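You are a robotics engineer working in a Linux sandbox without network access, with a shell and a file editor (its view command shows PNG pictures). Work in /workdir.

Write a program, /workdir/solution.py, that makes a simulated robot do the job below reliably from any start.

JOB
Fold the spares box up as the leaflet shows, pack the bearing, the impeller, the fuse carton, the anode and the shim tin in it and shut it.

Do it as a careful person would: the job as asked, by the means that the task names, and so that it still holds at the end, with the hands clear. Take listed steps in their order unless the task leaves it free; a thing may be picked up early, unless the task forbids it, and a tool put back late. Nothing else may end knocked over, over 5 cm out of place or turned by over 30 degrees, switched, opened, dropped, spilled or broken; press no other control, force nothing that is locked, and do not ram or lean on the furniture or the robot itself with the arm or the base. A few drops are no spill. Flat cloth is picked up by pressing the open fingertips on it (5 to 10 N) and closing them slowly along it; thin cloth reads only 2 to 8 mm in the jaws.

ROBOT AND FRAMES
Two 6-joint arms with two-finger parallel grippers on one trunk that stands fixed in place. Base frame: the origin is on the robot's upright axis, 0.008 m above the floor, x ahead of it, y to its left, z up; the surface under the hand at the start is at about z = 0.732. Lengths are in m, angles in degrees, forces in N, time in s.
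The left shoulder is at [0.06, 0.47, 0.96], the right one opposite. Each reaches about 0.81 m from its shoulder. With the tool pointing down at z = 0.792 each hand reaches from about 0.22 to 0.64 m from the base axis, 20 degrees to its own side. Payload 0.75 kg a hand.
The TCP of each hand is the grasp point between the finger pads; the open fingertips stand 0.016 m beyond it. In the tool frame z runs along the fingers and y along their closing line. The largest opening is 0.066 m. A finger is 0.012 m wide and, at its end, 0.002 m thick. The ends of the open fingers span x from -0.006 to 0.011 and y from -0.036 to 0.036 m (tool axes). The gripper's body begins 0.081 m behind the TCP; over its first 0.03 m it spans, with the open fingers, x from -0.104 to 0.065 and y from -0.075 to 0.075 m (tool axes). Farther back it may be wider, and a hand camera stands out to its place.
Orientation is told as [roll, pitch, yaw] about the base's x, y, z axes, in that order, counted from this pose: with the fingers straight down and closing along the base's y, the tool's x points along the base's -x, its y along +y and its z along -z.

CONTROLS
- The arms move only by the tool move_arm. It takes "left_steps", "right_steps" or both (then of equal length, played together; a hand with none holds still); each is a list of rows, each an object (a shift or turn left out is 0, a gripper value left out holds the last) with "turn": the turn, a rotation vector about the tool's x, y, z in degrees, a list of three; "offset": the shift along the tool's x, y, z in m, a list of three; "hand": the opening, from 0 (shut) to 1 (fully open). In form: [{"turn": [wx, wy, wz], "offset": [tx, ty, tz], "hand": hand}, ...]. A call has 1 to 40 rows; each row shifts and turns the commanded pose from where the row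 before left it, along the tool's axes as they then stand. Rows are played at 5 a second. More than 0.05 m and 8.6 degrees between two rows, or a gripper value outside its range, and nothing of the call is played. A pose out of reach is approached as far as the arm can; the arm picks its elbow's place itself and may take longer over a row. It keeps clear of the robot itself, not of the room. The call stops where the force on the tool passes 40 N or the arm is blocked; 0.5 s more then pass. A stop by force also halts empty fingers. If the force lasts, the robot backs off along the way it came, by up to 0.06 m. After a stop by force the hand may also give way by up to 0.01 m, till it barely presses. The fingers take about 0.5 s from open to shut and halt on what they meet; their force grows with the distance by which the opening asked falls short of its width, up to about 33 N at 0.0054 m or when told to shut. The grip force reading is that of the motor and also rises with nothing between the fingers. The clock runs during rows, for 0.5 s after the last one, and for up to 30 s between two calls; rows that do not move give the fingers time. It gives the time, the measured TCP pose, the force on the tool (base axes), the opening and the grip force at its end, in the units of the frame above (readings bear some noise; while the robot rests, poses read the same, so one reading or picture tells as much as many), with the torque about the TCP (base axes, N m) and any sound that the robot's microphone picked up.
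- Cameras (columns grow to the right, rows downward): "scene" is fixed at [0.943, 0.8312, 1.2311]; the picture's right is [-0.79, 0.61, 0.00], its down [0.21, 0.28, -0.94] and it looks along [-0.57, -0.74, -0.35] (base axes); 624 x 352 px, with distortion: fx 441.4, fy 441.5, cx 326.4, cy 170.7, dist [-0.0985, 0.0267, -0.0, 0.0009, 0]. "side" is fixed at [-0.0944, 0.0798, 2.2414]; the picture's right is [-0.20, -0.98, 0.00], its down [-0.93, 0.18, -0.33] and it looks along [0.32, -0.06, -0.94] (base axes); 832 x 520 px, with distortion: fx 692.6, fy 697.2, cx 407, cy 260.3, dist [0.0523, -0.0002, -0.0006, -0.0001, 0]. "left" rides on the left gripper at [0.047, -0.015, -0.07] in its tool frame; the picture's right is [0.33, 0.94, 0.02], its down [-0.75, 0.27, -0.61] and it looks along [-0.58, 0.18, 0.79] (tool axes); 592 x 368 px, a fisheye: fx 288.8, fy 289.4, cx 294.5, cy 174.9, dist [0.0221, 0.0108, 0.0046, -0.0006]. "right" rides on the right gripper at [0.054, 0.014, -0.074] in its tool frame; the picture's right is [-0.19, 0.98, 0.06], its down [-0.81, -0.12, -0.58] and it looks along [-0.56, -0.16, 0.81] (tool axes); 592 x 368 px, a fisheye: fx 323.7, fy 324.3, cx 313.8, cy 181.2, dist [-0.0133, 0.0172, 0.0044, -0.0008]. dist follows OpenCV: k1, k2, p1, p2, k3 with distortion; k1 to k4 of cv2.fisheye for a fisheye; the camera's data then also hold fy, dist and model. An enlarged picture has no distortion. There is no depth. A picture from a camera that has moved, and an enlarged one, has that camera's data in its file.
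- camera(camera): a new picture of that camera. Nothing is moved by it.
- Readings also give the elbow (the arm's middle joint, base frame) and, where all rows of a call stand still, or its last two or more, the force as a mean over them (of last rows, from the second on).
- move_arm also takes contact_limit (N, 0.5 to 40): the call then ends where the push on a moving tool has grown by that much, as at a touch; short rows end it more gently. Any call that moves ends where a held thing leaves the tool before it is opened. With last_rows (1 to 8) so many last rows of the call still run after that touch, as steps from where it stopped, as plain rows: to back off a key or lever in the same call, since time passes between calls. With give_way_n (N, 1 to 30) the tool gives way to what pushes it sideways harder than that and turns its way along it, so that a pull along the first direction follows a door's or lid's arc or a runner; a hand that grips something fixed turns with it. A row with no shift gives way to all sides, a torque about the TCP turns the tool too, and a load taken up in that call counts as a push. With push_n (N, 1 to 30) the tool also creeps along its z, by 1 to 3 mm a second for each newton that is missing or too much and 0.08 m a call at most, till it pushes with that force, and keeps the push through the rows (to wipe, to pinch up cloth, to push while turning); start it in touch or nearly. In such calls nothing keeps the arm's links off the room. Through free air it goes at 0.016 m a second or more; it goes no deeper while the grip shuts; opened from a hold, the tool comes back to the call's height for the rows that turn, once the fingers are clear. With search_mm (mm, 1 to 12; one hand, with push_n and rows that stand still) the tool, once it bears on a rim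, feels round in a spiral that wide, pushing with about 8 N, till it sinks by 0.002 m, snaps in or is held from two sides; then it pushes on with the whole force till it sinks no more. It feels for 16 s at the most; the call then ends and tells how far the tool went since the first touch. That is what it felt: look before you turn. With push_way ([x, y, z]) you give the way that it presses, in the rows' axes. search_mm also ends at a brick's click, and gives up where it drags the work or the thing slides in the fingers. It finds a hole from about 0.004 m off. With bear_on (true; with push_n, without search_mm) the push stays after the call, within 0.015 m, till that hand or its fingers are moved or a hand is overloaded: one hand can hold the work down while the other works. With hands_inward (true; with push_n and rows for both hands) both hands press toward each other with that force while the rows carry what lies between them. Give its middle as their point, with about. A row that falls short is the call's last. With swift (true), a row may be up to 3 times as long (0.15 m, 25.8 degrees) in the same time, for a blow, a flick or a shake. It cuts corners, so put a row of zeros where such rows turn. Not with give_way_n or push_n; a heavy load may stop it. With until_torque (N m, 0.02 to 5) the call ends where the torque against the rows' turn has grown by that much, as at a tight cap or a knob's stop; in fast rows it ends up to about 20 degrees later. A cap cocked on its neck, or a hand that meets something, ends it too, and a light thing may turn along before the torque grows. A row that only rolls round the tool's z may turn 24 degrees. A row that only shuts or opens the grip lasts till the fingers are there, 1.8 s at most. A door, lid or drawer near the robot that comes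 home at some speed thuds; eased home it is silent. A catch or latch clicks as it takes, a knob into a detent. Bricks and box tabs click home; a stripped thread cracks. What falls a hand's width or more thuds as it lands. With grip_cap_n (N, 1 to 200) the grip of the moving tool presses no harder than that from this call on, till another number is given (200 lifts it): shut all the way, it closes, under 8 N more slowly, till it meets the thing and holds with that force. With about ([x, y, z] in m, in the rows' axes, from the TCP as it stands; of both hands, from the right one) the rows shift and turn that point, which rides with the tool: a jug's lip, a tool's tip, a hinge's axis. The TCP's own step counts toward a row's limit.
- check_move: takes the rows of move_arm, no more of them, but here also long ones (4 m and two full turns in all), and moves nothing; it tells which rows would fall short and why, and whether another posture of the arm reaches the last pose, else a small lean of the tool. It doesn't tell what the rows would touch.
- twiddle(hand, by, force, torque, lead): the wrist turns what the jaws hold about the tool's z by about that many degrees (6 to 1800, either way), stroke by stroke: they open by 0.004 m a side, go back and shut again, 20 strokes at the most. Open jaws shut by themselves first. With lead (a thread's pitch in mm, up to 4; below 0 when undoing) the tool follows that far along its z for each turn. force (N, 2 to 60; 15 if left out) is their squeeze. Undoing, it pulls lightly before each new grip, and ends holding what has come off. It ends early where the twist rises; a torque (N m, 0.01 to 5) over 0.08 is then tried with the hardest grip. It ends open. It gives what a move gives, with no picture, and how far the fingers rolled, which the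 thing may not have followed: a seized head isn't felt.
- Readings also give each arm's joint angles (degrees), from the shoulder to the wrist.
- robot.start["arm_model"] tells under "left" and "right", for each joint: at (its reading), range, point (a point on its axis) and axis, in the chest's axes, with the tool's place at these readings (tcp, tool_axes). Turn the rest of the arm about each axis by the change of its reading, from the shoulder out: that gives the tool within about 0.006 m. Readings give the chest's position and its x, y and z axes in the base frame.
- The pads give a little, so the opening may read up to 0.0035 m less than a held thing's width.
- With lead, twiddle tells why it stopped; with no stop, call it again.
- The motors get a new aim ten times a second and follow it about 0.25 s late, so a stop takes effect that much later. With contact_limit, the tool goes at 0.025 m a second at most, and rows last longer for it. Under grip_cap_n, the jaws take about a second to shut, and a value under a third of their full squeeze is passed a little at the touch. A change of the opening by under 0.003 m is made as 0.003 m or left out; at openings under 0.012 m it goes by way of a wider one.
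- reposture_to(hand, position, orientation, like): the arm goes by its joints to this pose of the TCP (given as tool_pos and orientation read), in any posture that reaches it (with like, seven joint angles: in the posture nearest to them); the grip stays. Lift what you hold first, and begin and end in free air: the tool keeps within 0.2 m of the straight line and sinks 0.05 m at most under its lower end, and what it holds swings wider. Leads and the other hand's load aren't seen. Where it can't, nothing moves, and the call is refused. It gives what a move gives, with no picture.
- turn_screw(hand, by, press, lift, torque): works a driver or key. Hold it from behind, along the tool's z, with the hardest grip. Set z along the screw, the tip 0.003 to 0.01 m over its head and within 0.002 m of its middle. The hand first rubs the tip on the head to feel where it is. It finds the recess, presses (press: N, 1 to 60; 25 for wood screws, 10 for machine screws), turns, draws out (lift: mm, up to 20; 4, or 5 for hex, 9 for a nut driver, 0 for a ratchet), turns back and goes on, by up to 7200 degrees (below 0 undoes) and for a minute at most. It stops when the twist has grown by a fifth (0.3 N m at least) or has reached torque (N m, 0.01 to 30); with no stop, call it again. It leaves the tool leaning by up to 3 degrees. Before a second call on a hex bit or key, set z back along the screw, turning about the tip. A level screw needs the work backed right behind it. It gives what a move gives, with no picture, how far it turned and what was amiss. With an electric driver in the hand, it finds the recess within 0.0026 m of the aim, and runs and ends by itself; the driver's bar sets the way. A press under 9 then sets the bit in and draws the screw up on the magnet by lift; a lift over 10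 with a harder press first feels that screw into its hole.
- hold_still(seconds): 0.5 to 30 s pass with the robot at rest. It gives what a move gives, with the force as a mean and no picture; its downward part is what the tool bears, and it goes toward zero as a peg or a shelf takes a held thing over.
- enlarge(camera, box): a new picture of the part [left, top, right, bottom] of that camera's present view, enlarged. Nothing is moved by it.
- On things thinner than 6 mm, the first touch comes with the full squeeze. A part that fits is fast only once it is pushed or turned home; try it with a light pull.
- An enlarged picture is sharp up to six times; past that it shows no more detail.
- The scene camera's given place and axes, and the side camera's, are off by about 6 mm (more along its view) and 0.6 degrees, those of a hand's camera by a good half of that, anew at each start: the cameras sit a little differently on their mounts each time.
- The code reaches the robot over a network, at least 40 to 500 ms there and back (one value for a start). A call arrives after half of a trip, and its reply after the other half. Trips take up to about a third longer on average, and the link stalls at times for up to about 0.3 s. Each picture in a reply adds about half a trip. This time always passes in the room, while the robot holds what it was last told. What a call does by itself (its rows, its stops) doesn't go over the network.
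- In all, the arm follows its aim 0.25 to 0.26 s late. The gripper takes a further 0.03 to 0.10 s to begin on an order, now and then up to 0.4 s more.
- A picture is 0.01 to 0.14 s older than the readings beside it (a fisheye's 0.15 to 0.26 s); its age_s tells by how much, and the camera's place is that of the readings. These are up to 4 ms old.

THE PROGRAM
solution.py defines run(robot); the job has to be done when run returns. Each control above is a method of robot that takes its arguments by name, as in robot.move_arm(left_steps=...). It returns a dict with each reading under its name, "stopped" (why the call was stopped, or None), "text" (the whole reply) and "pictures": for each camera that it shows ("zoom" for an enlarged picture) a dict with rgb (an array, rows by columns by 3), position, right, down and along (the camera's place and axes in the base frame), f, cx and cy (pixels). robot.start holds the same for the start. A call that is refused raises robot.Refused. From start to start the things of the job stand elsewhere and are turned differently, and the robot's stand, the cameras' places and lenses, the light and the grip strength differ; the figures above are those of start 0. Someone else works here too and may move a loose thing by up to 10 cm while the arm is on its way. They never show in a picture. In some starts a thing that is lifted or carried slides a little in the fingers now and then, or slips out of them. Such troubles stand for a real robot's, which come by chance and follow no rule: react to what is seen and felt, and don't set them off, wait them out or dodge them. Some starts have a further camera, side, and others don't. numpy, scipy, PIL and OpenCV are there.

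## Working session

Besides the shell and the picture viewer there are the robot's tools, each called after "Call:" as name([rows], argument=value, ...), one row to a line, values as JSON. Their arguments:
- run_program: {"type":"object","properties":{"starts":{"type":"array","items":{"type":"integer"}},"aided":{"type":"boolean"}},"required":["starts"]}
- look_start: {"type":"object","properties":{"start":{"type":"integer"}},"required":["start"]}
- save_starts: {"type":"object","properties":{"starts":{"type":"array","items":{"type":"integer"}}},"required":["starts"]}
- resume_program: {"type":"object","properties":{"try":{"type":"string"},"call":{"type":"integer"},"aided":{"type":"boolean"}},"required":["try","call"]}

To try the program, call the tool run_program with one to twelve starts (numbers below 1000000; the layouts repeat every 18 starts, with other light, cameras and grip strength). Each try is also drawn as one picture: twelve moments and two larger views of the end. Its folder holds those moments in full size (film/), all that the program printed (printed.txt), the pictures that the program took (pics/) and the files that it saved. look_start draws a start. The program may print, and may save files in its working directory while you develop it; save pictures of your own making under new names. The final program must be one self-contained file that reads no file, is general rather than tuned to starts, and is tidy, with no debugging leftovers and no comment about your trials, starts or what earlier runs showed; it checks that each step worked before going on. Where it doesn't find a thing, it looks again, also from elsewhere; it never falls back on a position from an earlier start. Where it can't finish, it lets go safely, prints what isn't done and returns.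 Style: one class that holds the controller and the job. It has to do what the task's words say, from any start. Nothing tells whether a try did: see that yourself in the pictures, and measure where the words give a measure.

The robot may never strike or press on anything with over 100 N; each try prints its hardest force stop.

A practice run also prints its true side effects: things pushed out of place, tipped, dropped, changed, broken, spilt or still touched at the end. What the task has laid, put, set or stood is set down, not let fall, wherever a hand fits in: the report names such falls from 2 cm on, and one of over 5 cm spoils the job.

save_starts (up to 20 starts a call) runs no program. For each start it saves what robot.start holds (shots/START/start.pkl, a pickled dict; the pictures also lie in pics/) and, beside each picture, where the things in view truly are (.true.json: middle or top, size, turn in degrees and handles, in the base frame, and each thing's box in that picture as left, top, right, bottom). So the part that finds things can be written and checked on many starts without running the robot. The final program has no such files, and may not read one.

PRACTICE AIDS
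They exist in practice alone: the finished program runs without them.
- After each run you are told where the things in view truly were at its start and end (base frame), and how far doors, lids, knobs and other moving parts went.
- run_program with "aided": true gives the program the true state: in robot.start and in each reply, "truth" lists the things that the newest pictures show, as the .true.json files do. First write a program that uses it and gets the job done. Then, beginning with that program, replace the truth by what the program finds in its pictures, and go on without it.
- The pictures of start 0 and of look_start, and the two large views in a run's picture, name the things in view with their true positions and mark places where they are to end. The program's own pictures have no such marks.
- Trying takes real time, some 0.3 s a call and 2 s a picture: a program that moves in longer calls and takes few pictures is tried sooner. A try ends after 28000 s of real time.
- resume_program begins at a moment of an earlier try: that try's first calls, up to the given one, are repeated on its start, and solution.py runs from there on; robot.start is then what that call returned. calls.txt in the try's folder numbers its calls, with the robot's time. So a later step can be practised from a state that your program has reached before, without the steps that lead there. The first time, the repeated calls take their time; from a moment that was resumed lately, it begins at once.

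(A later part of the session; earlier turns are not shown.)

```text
truly, at the start (base frame, m): spares box middle [0.363, -0.234, 0.732], turned 7.0 degrees; bearing middle [0.649, -0.389, 0.741], turned 46.0 degrees; spares box inside top [0.363, -0.232, 0.734], turned 7.0 degrees; impeller middle [0.48, 0.186, 0.741], turned -111.0 degrees; fuse carton middle [0.401, 0.303, 0.741], turned 103.0 degrees; anode middle [0.519, -0.41, 0.74], turned -55.0 degrees; shim tin middle [0.447, -0.488, 0.741], turned 22.0 degrees; spares box lid middle [0.338, -0.028, 0.732], turned to 0.0 degrees (shut 90.0, open 0.0); spares box left lid wing middle [0.227, -0.039, 0.732], turned to 0.0 degrees (shut 90.0, open 0.0); spares box lid flap middle [0.326, 0.068, 0.732], turned to 0.0 degrees (shut 90.0, open 0.0); spares box back wall middle [0.35, -0.128, 0.732], turned to -0.0 degrees (shut 90.0, open 0.0); spares box left back ear middle [0.23, -0.144, 0.732], turned to 0.0 degrees (shut 90.0, open 0.0); spares box right lid wing middle [0.447, -0.011, 0.732], turned to 0.0 degrees (shut 90.0, open 0.0); spares box wall top middle [0.38, -0.367, 0.732], turned to -0.0 degrees (shut 90.0, open 0.0); spares box inner wall middle [0.383, -0.394, 0.732], turned to -0.0 degrees (shut 90.0, open 0.0); spares box front wall middle [0.376, -0.339, 0.732], turned to -0.0 degrees (shut 90.0, open 0.0)
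truly, at the end (base frame, m): spares box middle [0.362, -0.101, 0.732], turned -10.0 degrees; bearing middle [0.31, -0.124, 0.744], turned -150.0 degrees; spares box inside top [0.362, -0.1, 0.734], turned -10.0 degrees; impeller middle [0.325, -0.064, 0.744], turned -144.0 degrees; fuse carton middle [0.415, -0.082, 0.744], turned 94.0 degrees; anode middle [0.404, -0.143, 0.743], turned -161.0 degrees; shim tin middle [0.367, -0.102, 0.744], turned -26.0 degrees; spares box wall top middle [0.348, -0.179, 0.781], turned to 89.5 degrees (shut 90.0, open 0.0); spares box front wall middle [0.347, -0.182, 0.757], turned to 89.4 degrees (shut 90.0, open 0.0); spares box inner wall middle [0.349, -0.175, 0.757], turned to 89.6 degrees (shut 90.0, open 0.0); spares box lid flap middle [0.349, -0.171, 0.76], turned to 86.8 degrees (shut 90.0, open 0.0); spares box left front ear middle [0.281, -0.166, 0.757], turned to 89.6 degrees (shut 90.0, open 0.0); spares box right front ear middle [0.414, -0.191, 0.757], turned to 89.6 degrees (shut 90.0, open 0.0); spares box lid middle [0.363, -0.094, 0.781], turned to 92.9 degrees (shut 90.0, open 0.0); spares box left lid wing middle [0.273, -0.081, 0.762], turned to 93.4 degrees (shut 90.0, open 0.0); spares box left side middle [0.267, -0.084, 0.757], turned to 89.3 degrees (shut 90.0, open 0.0)
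truly, parts that move: spares box lid turns from 90 (shut) to 0 (open) degrees: 0 at the start, -2.8 to 92.9 on the way, 92.9 at the end; spares box left lid wing turns from 90 (shut) to 0 (open) degrees: 0 at the start, 0 to 172 on the way, 93.4 at the end; spares box lid flap turns from 90 (shut) to 0 (open) degrees: 0 at the start, -30.5 to 114 on the way, 86.8 at the end; spares box back wall turns from 90 (shut) to 0 (open) degrees: -0 at the start, -0.3 to 90.9 on the way, 87.5 at the end; spares box left back ear turns from 90 (shut) to 0 (open) degrees: 0 at the start, -31.9 to 172 on the way, 89.5 at the end; spares box right lid wing turns from 90 (shut) to 0 (open) degrees: 0 at the start, 0 to 172 on the way, 92.1 at the end; spares box wall top turns from 90 (shut) to 0 (open) degrees: -0 at the start, -0 to 97 on the way, 89.5 at the end; spares box inner wall turns from 90 (shut) to 0 (open) degrees: -0 at the start, -1 to 108.6 on the way, 89.6 at the end
The box is packed and shut.

start 77784: the program ran to its end; ended at 1812 s after 621 calls; force stops 0; side effects: none; picture: runs/128_start77784/film.png
truly, at the start (base frame, m): spares box middle [0.365, -0.108, 0.739], turned 14.0 degrees; bearing middle [0.356, -0.343, 0.747], turned -179.0 degrees; spares box inside top [0.364, -0.106, 0.74], turned 14.0 degrees; impeller middle [0.464, 0.384, 0.748], turned -5.0 degrees; fuse carton middle [0.505, -0.292, 0.747], turned 50.0 degrees; anode middle [0.504, -0.368, 0.747], turned -78.0 degrees; shim tin middle [0.583, 0.241, 0.747], turned 171.0 degrees; spares box lid middle [0.315, 0.093, 0.739], turned to 0.0 degrees (shut 90.0, open 0.0); spares box back wall middle [0.339, -0.005, 0.739], turned to -0.0 degrees (shut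 90.0, open 0.0); spares box right lid wing middle [0.422, 0.123, 0.739], turned to 0.0 degrees (shut 90.0, open 0.0); spares box right back ear middle [0.457, 0.024, 0.739], turned to 0.0 degrees (shut 90.0, open 0.0); spares box front wall middle [0.39, -0.211, 0.739], turned to -0.0 degrees (shut 90.0, open 0.0); spares box wall top middle [0.397, -0.238, 0.739], turned to -0.0 degrees (shut 90.0, open 0.0); spares box inner wall middle [0.403, -0.265, 0.739], turned to -0.0 degrees (shut 90.0, open 0.0); spares box left lid wing middle [0.207, 0.07, 0.739], turned to 0.0 degrees (shut 90.0, open 0.0); spares box lid flap middle [0.292, 0.187, 0.739], turned to 0.0 degrees (shut 90.0, open 0.0)
truly, at the end (base frame, m): spares box middle [0.384, -0.065, 0.739], turned 2.0 degrees; bearing middle [0.333, -0.1, 0.75], turned -100.0 degrees; spares box inside top [0.384, -0.063, 0.74], turned 2.0 degrees; impeller middle [0.329, -0.032, 0.751], turned -74.0 degrees; fuse carton middle [0.429, -0.084, 0.75], turned -72.0 degrees; anode middle [0.377, -0.065, 0.75], turned -88.0 degrees; shim tin middle [0.428, -0.027, 0.75], turned 106.0 degrees; spares box wall top middle [0.387, -0.143, 0.788], turned to 89.5 degrees (shut 90.0, open 0.0); spares box left front ear middle [0.319, -0.146, 0.764], turned to 89.6 degrees (shut 90.0, open 0.0); spares box front wall middle [0.387, -0.147, 0.763], turned to 89.4 degrees (shut 90.0, open 0.0); spares box inner wall middle [0.387, -0.139, 0.764], turned to 89.6 degrees (shut 90.0, open 0.0); spares box lid flap middle [0.387, -0.135, 0.766], turned to 86.6 degrees (shut 90.0, open 0.0); spares box right front ear middle [0.454, -0.14, 0.763], turned to 89.6 degrees (shut 90.0, open 0.0); spares box left side middle [0.287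, -0.069, 0.763], turned to 89.3 degrees (shut 90.0, open 0.0); spares box left lid wing middle [0.293, -0.065, 0.768], turned to 93.1 degrees (shut 90.0, open 0.0); spares box lid middle [0.383, -0.058, 0.787], turned to 93.1 degrees (shut 90.0, open 0.0)
truly, parts that move: spares box lid turns from 90 (shut) to 0 (open) degrees: 0 at the start, -2.7 to 93.1 on the way, 93.1 at the end; spares box back wall turns from 90 (shut) to 0 (open) degrees: -0 at the start, -0 to 90.9 on the way, 87.5 at the end; spares box right lid wing turns from 90 (shut) to 0 (open) degrees: 0 at the start, 0 to 172 on the way, 94 at the end; spares box right back ear turns from 90 (shut) to 0 (open) degrees: 0 at the start, -8.2 to 172 on the way, 89.4 at the end; spares box front wall turns from 90 (shut) to 0 (open) degrees: -0 at the start, -0.1 to 91.4 on the way, 89.4 at the end; spares box wall top turns from 90 (shut) to 0 (open) degrees: -0 at the start, -0 to 97.9 on the way, 89.5 at the end; spares box inner wall turns from 90 (shut) to 0 (open) degrees: -0 at the start, -1.1 to 110.3 on the way, 89.6 at the end; spares box left lid wing turns from 90 (shut) to 0 (open) degrees: 0 at the start, 0 to 172 on the way, 93.1 at the end
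The box is packed and shut.

start 77785: the program ran to its end; ended at 1859 s after 632 calls; force stops 1, the hardest at 40 N; side effects: none; picture: runs/128_start77785/film.png
truly, at the start (base frame, m): spares box middle [0.342, -0.163, 0.732], turned 1.0 degrees; bearing middle [0.292, 0.259, 0.741], turned -64.0 degrees; spares box inside top [0.342, -0.161, 0.734], turned 1.0 degrees; impeller middle [0.545, 0.281, 0.741], turned -51.0 degrees; fuse carton middle [0.301, -0.493, 0.741], turned -4.0 degrees; anode middle [0.406, -0.549, 0.74], turned -177.0 degrees; shim tin middle [0.391, -0.405, 0.741], turned 110.0 degrees; spares box back wall middle [0.339, -0.057, 0.732], turned to -0.0 degrees (shut 90.0, open 0.0); spares box lid middle [0.337, 0.044, 0.732], turned to 0.0 degrees (shut 90.0, open 0.0); spares box left back ear middle [0.218, -0.06, 0.732], turned to 0.0 degrees (shut 90.0, open 0.0); spares box left lid wing middle [0.226, 0.045, 0.732], turned to 0.0 degrees (shut 90.0, open 0.0); spares box left side middle [0.221, -0.166, 0.732], turned to 0.0 degrees (shut 90.0, open 0.0); spares box lid flap middle [0.334, 0.141, 0.732], turned to 0.0 degrees (shut 90.0, open 0.0); spares box right lid wing middle [0.448, 0.05, 0.732], turned to 0.0 degrees (shut 90.0, open 0.0); spares box right back ear middle [0.46, -0.054, 0.732], turned to 0.0 degrees (shut 90.0, open 0.0); spares box right side middle [0.463, -0.16, 0.732], turned to 0.0 degrees (shut 90.0, open 0.0)
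truly, at the end (base frame, m): spares box middle [0.372, -0.093, 0.732], turned 1.0 degrees; bearing middle [0.322, -0.057, 0.744], turned -128.0 degrees; spares box inside top [0.372, -0.092, 0.734], turned 1.0 degrees; impeller middle [0.368, -0.092, 0.744], turned 1.0 degrees; fuse carton middle [0.325, -0.128, 0.744], turned 152.0 degrees; anode middle [0.423, -0.121, 0.743], turned 91.0 degrees; shim tin middle [0.422, -0.056, 0.744], turned -130.0 degrees; spares box wall top middle [0.373, -0.172, 0.781], turned to 88.3 degrees (shut 90.0, open 0.0); spares box left front ear middle [0.306, -0.173, 0.757], turned to 89.6 degrees (shut 90.0, open 0.0); spares box front wall middle [0.373, -0.175, 0.757], turned to 89.4 degrees (shut 90.0, open 0.0); spares box inner wall middle [0.373, -0.168, 0.757], turned to 90.8 degrees (shut 90.0, open 0.0); spares box lid flap middle [0.373, -0.164, 0.76], turned to 86.8 degrees (shut 90.0, open 0.0); spares box right front ear middle [0.441, -0.171, 0.757], turned to 89.6 degrees (shut 90.0, open 0.0); spares box lid middle [0.372, -0.086, 0.781], turned to 92.9 degrees (shut 90.0, open 0.0); spares box left lid wing middle [0.281, -0.091, 0.762], turned to 93.0 degrees (shut 90.0, open 0.0); spares box left side middle [0.275, -0.095, 0.757], turned to 89.3 degrees (shut 90.0, open 0.0)
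truly, parts that move: spares box back wall turns from 90 (shut) to 0 (open) degrees: -0 at the start, -0.3 to 90.9 on the way, 87.5 at the end; spares box lid turns from 90 (shut) to 0 (open) degrees: 0 at the start, -1.8 to 92.9 on the way, 92.9 at the end; spares box left back ear turns from 90 (shut) to 0 (open) degrees: 0 at the start, -13.7 to 172 on the way, 89.5 at the end; spares box left lid wing turns from 90 (shut) to 0 (open) degrees: 0 at the start, 0 to 172 on the way, 93 at the end; spares box left side turns from 90 (shut) to 0 (open) degrees: 0 at the start, 0 to 141.1 on the way, 89.3 at the end; spares box lid flap turns from 90 (shut) to 0 (open) degrees: 0 at the start, -29.8 to 110.2 on the way, 86.8 at the end; spares box right lid wing turns from 90 (shut) to 0 (open) degrees: 0 at the start, 0 to 171.8 on the way, 91.9 at the end; spares box right back ear turns from 90 (shut) to 0 (open) degrees: 0 at the start, -8.4 to 172 on the way, 89.5 at the end
A try to lift the far side failed: stopped in row 10 (right hand): the force on the tool passed its limit at 40 N (the readings are from after the stop); the commanded pose is now the measured one
The box is packed and shut.

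start 500006: the program ran to its end; ended at 1832 s after 634 calls; force stops 1, the hardest at 40 N; side effects: anode was let fall 3 cm into its place; picture: runs/128_start500006/film.png
truly, at the start (base frame, m): spares box middle [0.464, -0.074, 0.751], turned 30.0 degrees; bearing middle [0.558, 0.352, 0.76], turned 147.0 degrees; spares box inside top [0.463, -0.072, 0.752], turned 30.0 degrees; impeller middle [0.29, 0.448, 0.76], turned 40.0 degrees; fuse carton middle [0.607, -0.324, 0.759], turned -31.0 degrees; anode middle [0.777, -0.229, 0.759], turned -60.0 degrees; shim tin middle [0.742, -0.372, 0.759], turned 136.0 degrees; spares box lid middle [0.361, 0.106, 0.751], turned to 0.0 degrees (shut 90.0, open 0.0); spares box right lid wing middle [0.456, 0.164, 0.751], turned to 0.0 degrees (shut 90.0, open 0.0); spares box lid flap middle [0.313, 0.19, 0.751], turned to 0.0 degrees (shut 90.0, open 0.0); spares box back wall middle [0.411, 0.018, 0.751], turned to -0.0 degrees (shut 90.0, open 0.0); spares box right back ear middle [0.517, 0.078, 0.751], turned to 0.0 degrees (shut 90.0, open 0.0); spares box left lid wing middle [0.263, 0.054, 0.751], turned to 0.0 degrees (shut 90.0, open 0.0); spares box left back ear middle [0.306, -0.042, 0.751], turned to 0.0 degrees (shut 90.0, open 0.0); spares box right side middle [0.569, -0.014, 0.751], turned to 0.0 degrees (shut 90.0, open 0.0); spares box left side middle [0.358, -0.134, 0.751], turned to 0.0 degrees (shut 90.0, open 0.0)
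truly, at the end (base frame, m): spares box middle [0.447, -0.064, 0.751], turned 26.0 degrees; bearing middle [0.385, -0.056, 0.763], turned 66.0 degrees; spares box inside top [0.446, -0.063, 0.752], turned 26.0 degrees; impeller middle [0.446, -0.065, 0.763], turned -140.0 degrees; fuse carton middle [0.413, -0.115, 0.762], turned -4.0 degrees; anode middle [0.783, -0.223, 0.764], turned -72.0 degrees; shim tin middle [0.742, -0.372, 0.759], turned 136.0 degrees; spares box lid flap middle [0.336, 0.164, 0.88], turned to 50.2 degrees (shut 90.0, open 0.0); spares box right lid wing middle [0.45, 0.137, 0.837], turned to 92.6 degrees (shut 90.0, open 0.0); spares box left front ear middle [0.42, -0.164, 0.776], turned to 89.9 degrees (shut 90.0, open 0.0); spares box lid middle [0.365, 0.104, 0.819], turned to -0.5 degrees (shut 90.0, open 0.0); spares box wall top middle [0.481, -0.135, 0.8], turned to 81.4 degrees (shut 90.0, open 0.0); spares box left side middle [0.36, -0.107, 0.776], turned to 88.7 degrees (shut 90.0, open 0.0); spares box left lid wing middle [0.286, 0.057, 0.837], turned to 92.5 degrees (shut 90.0, open 0.0); spares box front wall middle [0.483, -0.138, 0.776], turned to 89.5 degrees (shut 90.0, open 0.0); spares box inner wall middle [0.48, -0.131, 0.777], turned to 97.6 degrees (shut 90.0, open 0.0)
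truly, parts that move: spares box lid turns from 90 (shut) to 0 (open) degrees: 0 at the start, -2 to 12.6 on the way, -0.5 at the end; spares box right lid wing turns from 90 (shut) to 0 (open) degrees: 0 at the start, 0 to 172 on the way, 92.6 at the end; spares box lid flap turns from 90 (shut) to 0 (open) degrees: 0 at the start, -18.7 to 54.9 on the way, 50.2 at the end; spares box back wall turns from 90 (shut) to 0 (open) degrees: -0 at the start, -0.5 to 90.8 on the way, 33.3 at the end; spares box right back ear turns from 90 (shut) to 0 (open) degrees: 0 at the start, -7.9 to 172 on the way, 101.2 at the end; spares box left lid wing turns from 90 (shut) to 0 (open) degrees: 0 at the start, 0 to 172 on the way, 92.5 at the end; spares box left back ear turns from 90 (shut) to 0 (open) degrees: 0 at the start, -27.9 to 172 on the way, 83.3 at the end; spares box right side turns from 90 (shut) to 0 (open) degrees: 0 at the start, 0 to 138.4 on the way, 90 at the end
A try to pack the anode failed: stopped in row 4 (right hand): the force on the tool passed its limit at 40 N (the readings are from after the stop); the commanded pose is now the measured one
A try to pack the anode failed: the right hand does not reach
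A try to pack the anode failed: the right hand does not reach
A try to pack the anode failed: the right hand does not reach
A try to pack the anode failed: the right hand does not reach
Not done: pack the anode; pack the shim tin; shut the lid

start 500007: the program ran to its end; ended at 1711 s after 617 calls; force stops 0; side effects: none; picture: runs/128_start500007/film.png
truly, at the start (base frame, m): spares box middle [0.3, -0.286, 0.748], turned -10.0 degrees; bearing middle [0.553, -0.059, 0.757], turned 79.0 degrees; spares box inside top [0.3, -0.285, 0.75], turned -10.0 degrees; impeller middle [0.22, -0.577, 0.757], turned -119.0 degrees; fuse carton middle [0.367, -0.547, 0.757], turned -8.0 degrees; anode middle [0.488, 0.125, 0.756], turned -170.0 degrees; shim tin middle [0.291, -0.638, 0.757], turned 142.0 degrees; spares box lid flap middle [0.35, 0.013, 0.748], turned to 0.0 degrees (shut 90.0, open 0.0); spares box left lid wing middle [0.225, -0.061, 0.748], turned to 0.0 degrees (shut 90.0, open 0.0); spares box lid middle [0.334, -0.082, 0.748], turned to 0.0 degrees (shut 90.0, open 0.0); spares box back wall middle [0.317, -0.182, 0.748], turned to -0.0 degrees (shut 90.0, open 0.0); spares box left back ear middle [0.198, -0.162, 0.748], turned to 0.0 degrees (shut 90.0, open 0.0); spares box right lid wing middle [0.444, -0.097, 0.748], turned to 0.0 degrees (shut 90.0, open 0.0); leaflet middle [0.546, -0.377, 0.88], turned -98.0 degrees; spares box right front ear middle [0.401, -0.412, 0.748], turned to -0.0 degrees (shut 90.0, open 0.0); spares box right back ear middle [0.437, -0.202, 0.748], turned to 0.0 degrees (shut 90.0, open 0.0)
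truly, at the end (base frame, m): spares box middle [0.366, -0.014, 0.748], turned 5.0 degrees; bearing middle [0.317, -0.052, 0.76], turned 90.0 degrees; spares box inside top [0.366, -0.012, 0.75], turned 5.0 degrees; impeller middle [0.313, 0.016, 0.76], turned -130.0 degrees; fuse carton middle [0.417, -0.042, 0.76], turned 80.0 degrees; anode middle [0.413, 0.031, 0.759], turned 97.0 degrees; shim tin middle [0.36, -0.013, 0.76], turned 107.0 degrees; leaflet middle [0.546, -0.377, 0.88], turned -98.0 degrees; spares box wall top middle [0.373, -0.092, 0.797], turned to 89.3 degrees (shut 90.0, open 0.0); spares box left front ear middle [0.306, -0.098, 0.773], turned to 89.6 degrees (shut 90.0, open 0.0); spares box front wall middle [0.373, -0.096, 0.773], turned to 89.4 degrees (shut 90.0, open 0.0); spares box inner wall middle [0.372, -0.088, 0.773], turned to 89.9 degrees (shut 90.0, open 0.0); spares box lid flap middle [0.372, -0.084, 0.778], turned to 87.2 degrees (shut 90.0, open 0.0); spares box back wall middle [0.358, 0.068, 0.773], turned to 87.5 degrees (shut 90.0, open 0.0); spares box right front ear middle [0.44, -0.086, 0.773], turned to 89.6 degrees (shut 90.0, open 0.0); spares box left back ear middle [0.29, 0.058, 0.773], turned to 90.0 degrees (shut 90.0, open 0.0)
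truly, parts that move: spares box lid flap turns from 90 (shut) to 0 (open) degrees: 0 at the start, -17.7 to 108.9 on the way, 87.2 at the end; spares box left lid wing turns from 90 (shut) to 0 (open) degrees: 0 at the start, 0 to 172 on the way, 93.4 at the end; spares box lid turns from 90 (shut) to 0 (open) degrees: 0 at the start, -2.9 to 92.4 on the way, 92.4 at the end; spares box back wall turns from 90 (shut) to 0 (open) degrees: -0 at the start, -0.2 to 90.9 on the way, 87.5 at the end; spares box left back ear turns from 90 (shut) to 0 (open) degrees: 0 at the start, -30.9 to 172 on the way, 90 at the end; spares box right lid wing turns from 90 (shut) to 0 (open) degrees: 0 at the start, 0 to 172 on the way, 92.6 at the end; spares box right front ear turns from 90 (shut) to 0 (open) degrees: -0 at the start, -19.3 to 172 on the way, 89.6 at the end; spares box right back ear turns from 90 (shut) to 0 (open) degrees: 0 at the start, -19.2 to 172 on the way, 89.7 at the end
The box is packed and shut.

start 500008: the program ran to its end; ended at 1747 s after 591 calls; force stops 0; side effects: none; picture: runs/128_start500008/film.png
truly, at the start (base frame, m): spares box middle [0.326, -0.084, 0.737], turned 3.0 degrees; bearing middle [0.323, -0.407, 0.746], turned 136.0 degrees; spares box inside top [0.326, -0.083, 0.739], turned 3.0 degrees; impeller middle [0.401, -0.387, 0.746], turned 66.0 degrees; fuse carton middle [0.491, -0.451, 0.746], turned -120.0 degrees; anode middle [0.455, 0.272, 0.745], turned -22.0 degrees; shim tin middle [0.552, 0.155, 0.746], turned -145.0 degrees; spares box back wall middle [0.321, 0.022, 0.737], turned to -0.0 degrees (shut 90.0, open 0.0); spares box lid middle [0.317, 0.123, 0.737], turned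 to 0.0 degrees (shut 90.0, open 0.0); spares box inner wall middle [0.333, -0.246, 0.737], turned to -0.0 degrees (shut 90.0, open 0.0); spares box right back ear middle [0.442, 0.026, 0.737], turned to 0.0 degrees (shut 90.0, open 0.0); spares box right lid wing middle [0.427, 0.131, 0.737], turned to 0.0 degrees (shut 90.0, open 0.0); spares box wall top middle [0.331, -0.219, 0.737], turned to -0.0 degrees (shut 90.0, open 0.0); spares box front wall middle [0.33, -0.191, 0.737], turned to -0.0 degrees (shut 90.0, open 0.0); spares box left back ear middle [0.2, 0.016, 0.737], turned to 0.0 degrees (shut 90.0, open 0.0); spares box left lid wing middle [0.206, 0.121, 0.737], turned to 0.0 degrees (shut 90.0, open 0.0)
truly, at the end (base frame, m): spares box middle [0.374, -0.017, 0.737], turned -2.0 degrees; bearing middle [0.328, -0.045, 0.749], turned -171.0 degrees; spares box inside top [0.374, -0.016, 0.739], turned -2.0 degrees; impeller middle [0.374, -0.008, 0.749], turned 30.0 degrees; fuse carton middle [0.417, -0.049, 0.749], turned -152.0 degrees; anode middle [0.328, 0.026, 0.748], turned 74.0 degrees; shim tin middle [0.426, 0.016, 0.749], turned -153.0 degrees; spares box wall top middle [0.371, -0.096, 0.787], turned to 87.1 degrees (shut 90.0, open 0.0); spares box left front ear middle [0.303, -0.093, 0.762], turned to 89.6 degrees (shut 90.0, open 0.0); spares box front wall middle [0.371, -0.099, 0.762], turned to 89.4 degrees (shut 90.0, open 0.0); spares box inner wall middle [0.371, -0.092, 0.763], turned to 92.1 degrees (shut 90.0, open 0.0); spares box lid flap middle [0.371, -0.088, 0.767], turned to 87.4 degrees (shut 90.0, open 0.0); spares box right front ear middle [0.438, -0.098, 0.762], turned to 89.6 degrees (shut 90.0, open 0.0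); spares box left back ear middle [0.307, 0.063, 0.762], turned to 89.4 degrees (shut 90.0, open 0.0); leaflet middle [0.588, -0.144, 0.869], turned -94.0 degrees; spares box back wall middle [0.377, 0.065, 0.762], turned to 87.5 degrees (shut 90.0, open 0.0)
truly, parts that move: spares box back wall turns from 90 (shut) to 0 (open) degrees: -0 at the start, -0 to 91 on the way, 87.5 at the end; spares box lid turns from 90 (shut) to 0 (open) degrees: 0 at the start, -1.8 to 92.3 on the way, 92.3 at the end; spares box inner wall turns from 90 (shut) to 0 (open) degrees: -0 at the start, -0.1 to 110.2 on the way, 92.1 at the end; spares box right back ear turns from 90 (shut) to 0 (open) degrees: 0 at the start, -2.4 to 172 on the way, 89.9 at the end; spares box right lid wing turns from 90 (shut) to 0 (open) degrees: 0 at the start, 0 to 172 on the way, 95.6 at the end; spares box wall top turns from 90 (shut) to 0 (open) degrees: -0 at the start, -0 to 97.6 on the way, 87.1 at the end; spares box front wall turns from 90 (shut) to 0 (open) degrees: -0 at the start, -0.1 to 91.4 on the way, 89.4 at the end; spares box left back ear turns from 90 (shut) to 0 (open) degrees: 0 at the start, -29.3 to 172 on the way, 89.4 at the end
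The box is packed and shut.

start 500009: the program ran to its end; ended at 1736 s after 600 calls; force stops 0; side effects: none; picture: runs/128_start500009/film.png
truly, at the start (base frame, m): spares box middle [0.363, -0.234, 0.739], turned 7.0 degrees; bearing middle [0.649, -0.39, 0.748], turned 46.0 degrees; spares box inside top [0.363, -0.232, 0.74], turned 7.0 degrees; impeller middle [0.48, 0.186, 0.748], turned -111.0 degrees; fuse carton middle [0.401, 0.303, 0.747], turned 103.0 degrees; anode middle [0.519, -0.41, 0.747], turned -55.0 degrees; shim tin middle [0.447, -0.489, 0.747], turned 22.0 degrees; spares box lid flap middle [0.326, 0.068, 0.739], turned to 0.0 degrees (shut 90.0, open 0.0); spares box inner wall middle [0.383, -0.394, 0.739], turned to -0.0 degrees (shut 90.0, open 0.0); spares box wall top middle [0.38, -0.367, 0.739], turned to -0.0 degrees (shut 90.0, open 0.0); spares box front wall middle [0.376, -0.339, 0.739], turned to -0.0 degrees (shut 90.0, open 0.0); spares box lid middle [0.338, -0.028, 0.739], turned to 0.0 degrees (shut 90.0, open 0.0); spares box left lid wing middle [0.227, -0.039, 0.739], turned to 0.0 degrees (shut 90.0, open 0.0); spares box left front ear middle [0.256, -0.355, 0.739], turned to -0.0 degrees (shut 90.0, open 0.0); spares box right lid wing middle [0.447, -0.011, 0.739], turned to 0.0 degrees (shut 90.0, open 0.0); spares box right front ear middle [0.496, -0.326, 0.739], turned to -0.0 degrees (shut 90.0, open 0.0)
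truly, at the end (base frame, m): spares box middle [0.348, -0.104, 0.739], turned -13.0 degrees; bearing middle [0.291, -0.127, 0.751], turned -157.0 degrees; spares box inside top [0.348, -0.102, 0.74], turned -13.0 degrees; impeller middle [0.35, -0.106, 0.751], turned -132.0 degrees; fuse carton middle [0.309, -0.061, 0.75], turned -58.0 degrees; anode middle [0.391, -0.152, 0.75], turned 77.0 degrees; shim tin middle [0.409, -0.078, 0.75], turned -147.0 degrees; spares box wall top middle [0.33, -0.181, 0.788], turned to 90.0 degrees (shut 90.0, open 0.0); spares box front wall middle [0.33, -0.184, 0.763], turned to 89.4 degrees (shut 90.0, open 0.0); spares box inner wall middle [0.331, -0.177, 0.764], turned to 89.1 degrees (shut 90.0, open 0.0); spares box right front ear middle [0.396, -0.195, 0.764], turned to 89.6 degrees (shut 90.0, open 0.0); spares box lid flap middle [0.332, -0.173, 0.767], turned to 86.8 degrees (shut 90.0, open 0.0); spares box left front ear middle [0.265, -0.166, 0.763], turned to 89.6 degrees (shut 90.0, open 0.0); spares box lid middle [0.349, -0.097, 0.787], turned to 92.8 degrees (shut 90.0, open 0.0); spares box right lid wing middle [0.437, -0.12, 0.769], turned to 92.6 degrees (shut 90.0, open 0.0); spares box right side middle [0.442, -0.125, 0.763], turned to 89.3 degrees (shut 90.0, open 0.0)
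truly, parts that move: spares box lid flap turns from 90 (shut) to 0 (open) degrees: 0 at the start, -30.5 to 115.2 on the way, 86.8 at the end; spares box inner wall turns from 90 (shut) to 0 (open) degrees: -0 at the start, -0.2 to 107.3 on the way, 89.1 at the end; spares box wall top turns from 90 (shut) to 0 (open) degrees: -0 at the start, -0 to 97.4 on the way, 90 at the end; spares box front wall turns from 90 (shut) to 0 (open) degrees: -0 at the start, -0.1 to 91.4 on the way, 89.4 at the end; spares box lid turns from 90 (shut) to 0 (open) degrees: 0 at the start, -2.3 to 92.8 on the way, 92.8 at the end; spares box left lid wing turns from 90 (shut) to 0 (open) degrees: 0 at the start, 0 to 172 on the way, 93.6 at the end; spares box left front ear turns from 90 (shut) to 0 (open) degrees: -0 at the start, -59.4 to 172 on the way, 89.6 at the end; spares box right lid wing turns from 90 (shut) to 0 (open) degrees: 0 at the start, 0 to 172 on the way, 92.6 at the end
The box is packed and shut.

start 500010: the program ran to its end; ended at 1670 s after 568 calls; force stops 0; side effects: none; picture: runs/128_start500010/film.png
truly, at the start (base frame, m): spares box middle [0.365, -0.108, 0.749], turned 14.0 degrees; bearing middle [0.356, -0.343, 0.758], turned -179.0 degrees; spares box inside top [0.364, -0.106, 0.75], turned 14.0 degrees; impeller middle [0.464, 0.384, 0.758], turned -5.0 degrees; fuse carton middle [0.505, -0.292, 0.757], turned 50.0 degrees; anode middle [0.504, -0.368, 0.757], turned -78.0 degrees; shim tin middle [0.583, 0.241, 0.757], turned 171.0 degrees; spares box back wall middle [0.339, -0.005, 0.749], turned to -0.0 degrees (shut 90.0, open 0.0); spares box lid middle [0.315, 0.093, 0.749], turned to 0.0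 degrees (shut 90.0, open 0.0); spares box right lid wing middle [0.422, 0.123, 0.749], turned to 0.0 degrees (shut 90.0, open 0.0); spares box right back ear middle [0.457, 0.024, 0.749], turned to 0.0 degrees (shut 90.0, open 0.0); spares box left lid wing middle [0.207, 0.07, 0.749], turned to 0.0 degrees (shut 90.0, open 0.0); spares box lid flap middle [0.292, 0.187, 0.749], turned to 0.0 degrees (shut 90.0, open 0.0); spares box left back ear middle [0.222, -0.034, 0.749], turned to 0.0 degrees (shut 90.0, open 0.0); spares box wall top middle [0.397, -0.238, 0.749], turned to -0.0 degrees (shut 90.0, open 0.0); spares box front wall middle [0.39, -0.211, 0.749], turned to -0.0 degrees (shut 90.0, open 0.0)
truly, at the end (base frame, m): spares box middle [0.381, -0.084, 0.749], turned 5.0 degrees; bearing middle [0.334, -0.121, 0.761], turned -98.0 degrees; spares box inside top [0.38, -0.083, 0.75], turned 5.0 degrees; impeller middle [0.332, -0.053, 0.761], turned -62.0 degrees; fuse carton middle [0.425, -0.109, 0.76], turned 35.0 degrees; anode middle [0.378, -0.087, 0.76], turned -144.0 degrees; shim tin middle [0.429, -0.052, 0.76], turned -151.0 degrees; spares box wall top middle [0.388, -0.162, 0.798], turned to 84.4 degrees (shut 90.0, open 0.0); spares box left front ear middle [0.321, -0.169, 0.774], turned to 89.6 degrees (shut 90.0, open 0.0); spares box front wall middle [0.388, -0.166, 0.773], turned to 89.4 degrees (shut 90.0, open 0.0); spares box inner wall middle [0.388, -0.159, 0.774], turned to 94.7 degrees (shut 90.0, open 0.0); spares box lid flap middle [0.387, -0.154, 0.778], turned to 87.2 degrees (shut 90.0, open 0.0); spares box right front ear middle [0.455, -0.156, 0.773], turned to 89.6 degrees (shut 90.0, open 0.0); spares box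 left lid wing middle [0.29, -0.089, 0.779], turned to 93.5 degrees (shut 90.0, open 0.0); spares box left side middle [0.284, -0.093, 0.773], turned to 89.2 degrees (shut 90.0, open 0.0); spares box lid middle [0.38, -0.077, 0.798], turned to 92.4 degrees (shut 90.0, open 0.0)
truly, parts that move: spares box back wall turns from 90 (shut) to 0 (open) degrees: -0 at the start, -0 to 90.8 on the way, 87.4 at the end; spares box lid turns from 90 (shut) to 0 (open) degrees: 0 at the start, -2.2 to 92.4 on the way, 92.4 at the end; spares box right lid wing turns from 90 (shut) to 0 (open) degrees: 0 at the start, 0 to 172 on the way, 92.7 at the end; spares box right back ear turns from 90 (shut) to 0 (open) degrees: 0 at the start, -5.1 to 172 on the way, 89.4 at the end; spares box left lid wing turns from 90 (shut) to 0 (open) degrees: 0 at the start, 0 to 172 on the way, 93.5 at the end; spares box lid flap turns from 90 (shut) to 0 (open) degrees: 0 at the start, -30.5 to 111.1 on the way, 87.2 at the end; spares box left back ear turns from 90 (shut) to 0 (open) degrees: 0 at the start, -27.9 to 172 on the way, 89.5 at the end; spares box wall top turns from 90 (shut) to 0 (open) degrees: -0 at the start, -0 to 97.8 on the way, 84.4 at the end
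The box is packed and shut.

start 500011: the program ran to its end; ended at 1746 s after 604 calls; force stops 0; side effects: none; picture: runs/128_start500011/film.png
truly, at the start (base frame, m): spares box middle [0.342, -0.163, 0.739], turned 1.0 degrees; bearing middle [0.292, 0.259, 0.748], turned -64.0 degrees; spares box inside top [0.342, -0.161, 0.74], turned 1.0 degrees; impeller middle [0.545, 0.281, 0.748], turned -51.0 degrees; fuse carton middle [0.301, -0.493, 0.747], turned -4.0 degrees; anode middle [0.406, -0.549, 0.747], turned -177.0 degrees; shim tin middle [0.391, -0.405, 0.747], turned 110.0 degrees; spares box back wall middle [0.339, -0.057, 0.739], turned to -0.0 degrees (shut 90.0, open 0.0); spares box lid middle [0.337, 0.044, 0.739], turned to 0.0 degrees (shut 90.0, open 0.0); spares box left lid wing middle [0.226, 0.045, 0.739], turned to 0.0 degrees (shut 90.0, open 0.0); spares box left back ear middle [0.218, -0.06, 0.739], turned to 0.0 degrees (shut 90.0, open 0.0); spares box lid flap middle [0.334, 0.141, 0.739], turned to 0.0 degrees (shut 90.0, open 0.0); spares box right lid wing middle [0.448, 0.05, 0.739], turned to 0.0 degrees (shut 90.0, open 0.0); spares box left side middle [0.221, -0.166, 0.739], turned to 0.0 degrees (shut 90.0, open 0.0); spares box right back ear middle [0.46, -0.054, 0.739], turned to 0.0 degrees (shut 90.0, open 0.0); spares box right side middle [0.463, -0.16, 0.739], turned to 0.0 degrees (shut 90.0, open 0.0)
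truly, at the end (base frame, m): spares box middle [0.364, -0.109, 0.739], turned 3.0 degrees; bearing middle [0.315, -0.073, 0.751], turned -132.0 degrees; spares box inside top [0.364, -0.107, 0.74], turned 3.0 degrees; impeller middle [0.366, -0.114, 0.751], turned -165.0 degrees; fuse carton middle [0.315, -0.142, 0.75], turned 153.0 degrees; anode middle [0.417, -0.139, 0.75], turned 92.0 degrees; shim tin middle [0.408, -0.075, 0.75], turned -117.0 degrees; spares box wall top middle [0.368, -0.187, 0.788], turned to 88.5 degrees (shut 90.0, open 0.0); spares box left front ear middle [0.301, -0.19, 0.764], turned to 89.6 degrees (shut 90.0, open 0.0); spares box front wall middle [0.368, -0.19, 0.763], turned to 89.4 degrees (shut 90.0, open 0.0); spares box inner wall middle [0.368, -0.183, 0.764], turned to 90.7 degrees (shut 90.0, open 0.0); spares box lid flap middle [0.368, -0.179, 0.767], turned to 87.0 degrees (shut 90.0, open 0.0); spares box right front ear middle [0.436, -0.184, 0.764], turned to 89.6 degrees (shut 90.0, open 0.0); spares box lid middle [0.364, -0.102, 0.788], turned to 92.6 degrees (shut 90.0, open 0.0); spares box left lid wing middle [0.273, -0.109, 0.769], turned to 93.3 degrees (shut 90.0, open 0.0); spares box left side middle [0.268, -0.113, 0.763], turned to 89.2 degrees (shut 90.0, open 0.0)
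truly, parts that move: spares box back wall turns from 90 (shut) to 0 (open) degrees: -0 at the start, -0.4 to 90.9 on the way, 87.5 at the end; spares box lid turns from 90 (shut) to 0 (open) degrees: 0 at the start, -1.6 to 92.6 on the way, 92.6 at the end; spares box left lid wing turns from 90 (shut) to 0 (open) degrees: 0 at the start, 0 to 172 on the way, 93.3 at the end; spares box left back ear turns from 90 (shut) to 0 (open) degrees: 0 at the start, -16.1 to 172 on the way, 89.5 at the end; spares box lid flap turns from 90 (shut) to 0 (open) degrees: 0 at the start, -30.5 to 119.6 on the way, 87 at the end; spares box right lid wing turns from 90 (shut) to 0 (open) degrees: 0 at the start, 0 to 172 on the way, 92.9 at the end; spares box left side turns from 90 (shut) to 0 (open) degrees: 0 at the start, 0 to 142.1 on the way, 89.2 at the end; spares box right back ear turns from 90 (shut) to 0 (open) degrees: 0 at the start, -10.2 to 172 on the way, 89.5 at the end
The box is packed and shut.
```

```bash
cd /workdir && awk '{printf "%s:%.1f%s ", $1,$2-p,substr($4,1,1); p=$2}' runs/128_start500006/calls.txt | tr ' ' '\n' | sed -n 505,640p | tr '\n' ' '
```

```text
505:1.3m 506:1.9m 507:4.7m 508:0.2c 509:7.7m 510:0.2c 511:5.1m 512:0.1c 513:15.6m 514:1.6m 515:1.2m 516:4.1m 517:3.7m 518:1.1m 519:1.5m 520:5.6m 521:0.2c 522:6.3m 523:0.1c 524:4.5m 525:0.1c 526:8.6m 527:7.2m 528:0.2c 529:2.4m 530:0.2c 531:2.4m 532:0.9m 533:1.5m 534:1.4m 535:7.9m 536:7.7m 537:0.9m 538:2.0m 539:1.4m 540:1.7m 541:4.9m 542:0.2c 543:8.4m 544:3.7m 545:0.2c 546:1.4r 547:3.7m 548:0.2c 549:12.8m 550:4.7m 551:0.1c 552:2.7m 553:0.2c 554:2.6m 555:0.9m 556:1.8m 557:1.5m 558:7.9m 559:3.2m 560:2.1m 561:1.3m 562:1.6m 563:5.5m 564:0.1c 565:8.3m 566:1.5m 567:0.1c 568:4.6m 569:0.2c 570:16.4m 571:7.6m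 572:0.2c 573:2.7m 574:0.2c 575:2.2m 576:0.9m 577:2.8m 578:1.5m 579:3.8m 580:2.1m 581:1.1m 582:1.7m 583:2.9m 584:0.1c 585:6.3m 586:0.2c 587:8.4m 588:1.7m 589:0.1c 590:16.1m 591:0.2c 592:3.0m 593:0.2c 594:2.2m 595:0.9m 596:1.2m 597:1.5m 598:1.6m 599:0.9m 600:2.0m 601:1.3m 602:1.4m 603:1.2r 604:3.6m 605:0.2c 606:7.2m 607:0.1c 608:6.0m 609:0.1c 610:6.1m 611:0.2c 612:5.9m 613:0.2c 614:4.3r 615:6.7m 616:0.1c 617:5.8m 618:0.2c 619:5.2m 620:0.2c 621:4.8m 622:0.2c 623:5.6m 624:0.1c 625:8.4m 626:2.1m 627:0.2c 628:5.2m 629:0.2c 630:6.6m 631:0.2c 632:4.7m 633:0.2c 634:7.5m 
```

View /workdir/runs/128_start500006/film.png

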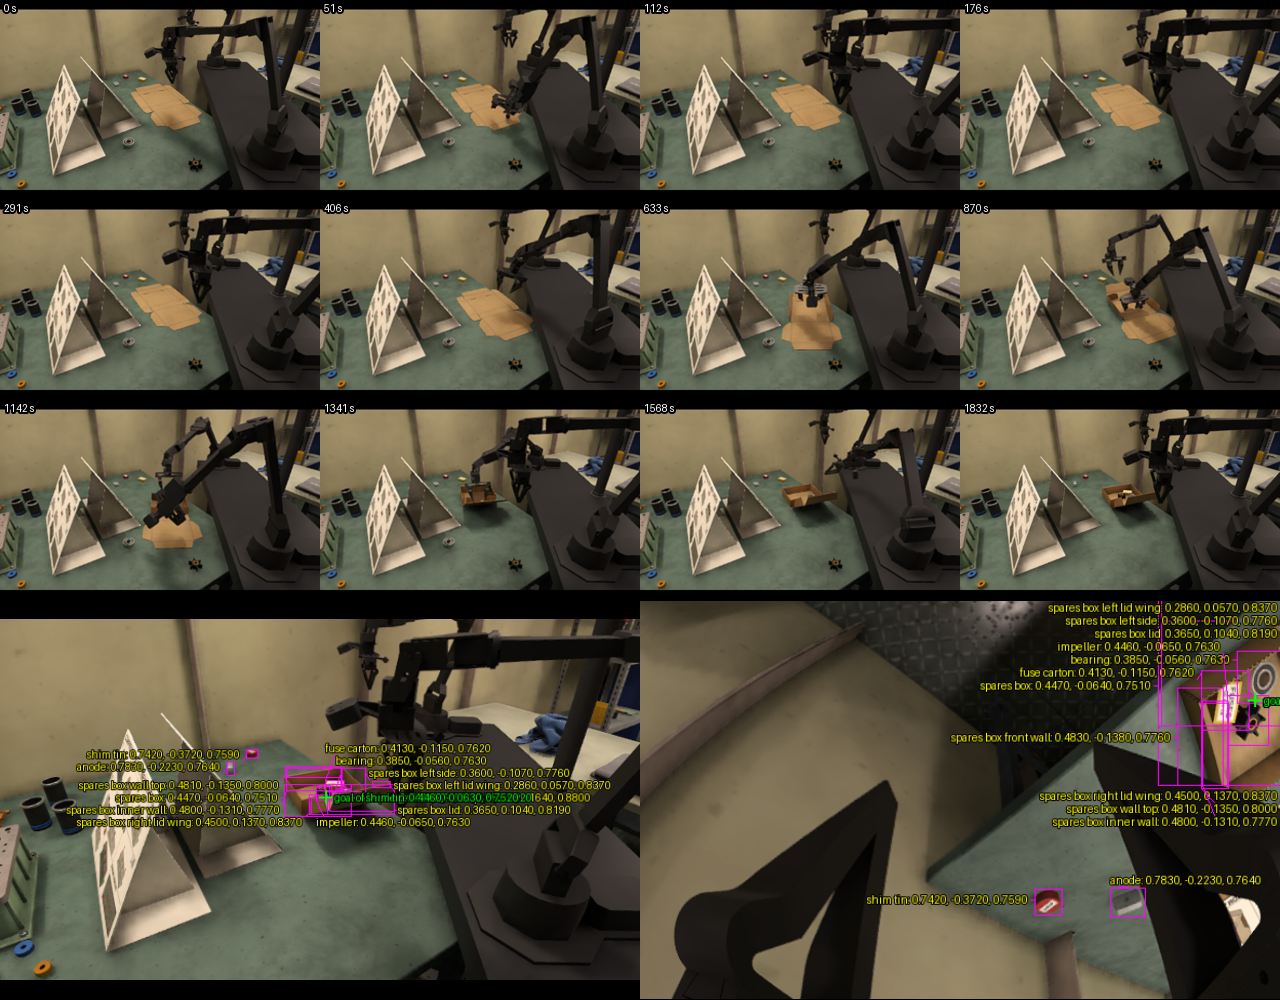

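```bash
cd /workdir && dev/pc 128_start500006 591 593 605 607 && sed -n '/def best_route/,/def park/p' src/b_motion.py && grep -n -A10 "def joint_room" src/b_motion.py && grep -n "UTMOST\b.*=\|^PITCHES\|^SPARES\|^LYING\|^HEADROOM\|LYING.*=" src/*.py && sed -n '/def set_aside/,/^    def [a-z_]*(/p' src/e_job.py
```

```text
153 153
['647_right.png', '649_right.png', '661_right.png', '664_right.png']
    def best_route(self, hand, start, end, opening):
        """Joint angles of the shortest way through free air: over what is there, or else round it nearer to the shoulder."""
        routes, top, width = [], max(start[2, 3], end[2, 3]), max(opening or 0, self.opening(hand))
        for inward, lift in product(((0, 0), (0, 110), (110, 0), (110, 110)), (0, 25, 55, 95, 145, 200)):
            if any(cost < sum(inward) for cost, _ in routes):
                break
            first, last = (at(*by * unit((SHOULDER[hand] - pose[:3, 3])[:2]), top + lift - pose[2, 3]) @ pose
                           for pose, by in zip((start, end), inward))
            for via in ([first], [last], [first, last], [first, HOME[hand], last]):
                stops = self.postures(hand, np.array([start, *via, end]))
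                path = np.vstack([np.linspace(a, b, 1 + int(np.ceil(norm((b - a) * [2, 2, 1.5, 1, 1, 1]) / 7)))[1:]
                                  for a, b in zip(stops, stops[1:])] + [stops[-1:]])
                margin = self.room(hand, path, width, alone=False, off_box=True, loaded=opening is None)
                margin = np.minimum(margin, forward(hand, path)[:, 2, 3] - self.box[2, 3] - 15)
                routes.append((len(path) + sum(inward) / 2 + (np.maximum(22 - margin, 0) ** 2).sum() / 10, path))
        return min(routes, key=lambda route: route[0])[1]

    def travel(self, hand, pose, opening=JAWS):
        """Go to a pose of the box frame through free air; an opening of None keeps the grip."""
        self.set_press(hand, 0)
        require(self.joint_room(hand, self.postures(hand, self.box @ pose)) > UTMOST, f"the {hand} hand does not reach")
        path = self.best_route(hand, self.box @ self.aimed(hand), self.box @ pose, opening)
        if hand in self.adrift or np.abs(self.deflection(hand) / [.5, 1.3, .9, 1, 1, 1]).max() > 1:
            with suppress(self.robot.Refused):
                self.anchor(hand, self.sent[hand])
        self.play(hand, path, opening)

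    def park(self, hand):
170:    def joint_room(self, hand, q):
171-        read = q - self.zero[hand]
172-        return np.minimum(3 * np.minimum(read - JOINT_LOW, JOINT_HIGH - read).min(-1), read[..., 2] - JOINT_LOW[2])
173-
174-    def scene_distance(self, points):
175-        """Distance from the leaflet, the stand behind it, and the ribs of the wall at the top's right end."""
176-        width, height = LEAFLET_SIZE
177-        local = apply(inv(self.leaflet), points)
178-        return np.min([beyond(apply(ry(-LEAFLET_LEAN), local), (0, -width / 2, -20), (200, width / 2, height)),
179-                       beyond(local, *REAR_STAND), local[..., 1] - self.table[0, 1] - RIB_DEPTH], 0)
180-
src/a_head.py:121:UTMOST = -22  # margin to those bounds beyond which a pose is not even tried
src/a_strokes.py:251:SPARES = {"bearing": [Shape(47, 47, 20, 20, discs((23.5, STEEL), (19.5, RUBBER), (13.5, STEEL), (10, RUBBER))),
src/a_strokes.py:261:LYING, HEADROOM = 20, 40  # the height of a spare that lies flat, and the tallest that one may stand in the box
src/a_strokes.py:264:PITCHES = np.array([0, 12, -12, 24, -24, 35, -35, 45, -45, 53, -53])
src/b_motion.py:113:        return self.joint_room(hand, path).min() > UTMOST and np.abs(np.diff([self.aim[hand], *path], axis=0)).max() < 60
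    def set_aside(self, name, box):
        """Move a spare to where the box does not meet it on its way to that place."""
        spots = self.leaflet @ at(*np.mgrid[-320:220:20, -460:560:20].reshape(2, -1), -1.5)
        places = spots[:, :3, 3]
        others = [norm(places - place[:3, 3]) - 15 for other, place in self.spares.items() if other != name]
        room = np.min([self.gaps(self.box, places), self.passing_gaps(box, places), self.scene_distance(places), *others], 0)
        reach = norm((places - SHOULDER[LEFT if self.spares[name][1, 3] > 0 else RIGHT])[:, :2])
        merits = (np.interp(room, [-200, 60, 150], [-200, 60, 90])
                  - np.interp(reach, [200, 290, 470, 620, 680], [99, 0, 0, 25, 99])
                  - 999 * (~self.on_top(places, 55) | (places[:, 0] < 250)))
        self.transfer(name, inv(self.box) @ spots[np.argsort(-merits)[:3]])

    def make_room(self, stage, gap=35):
```

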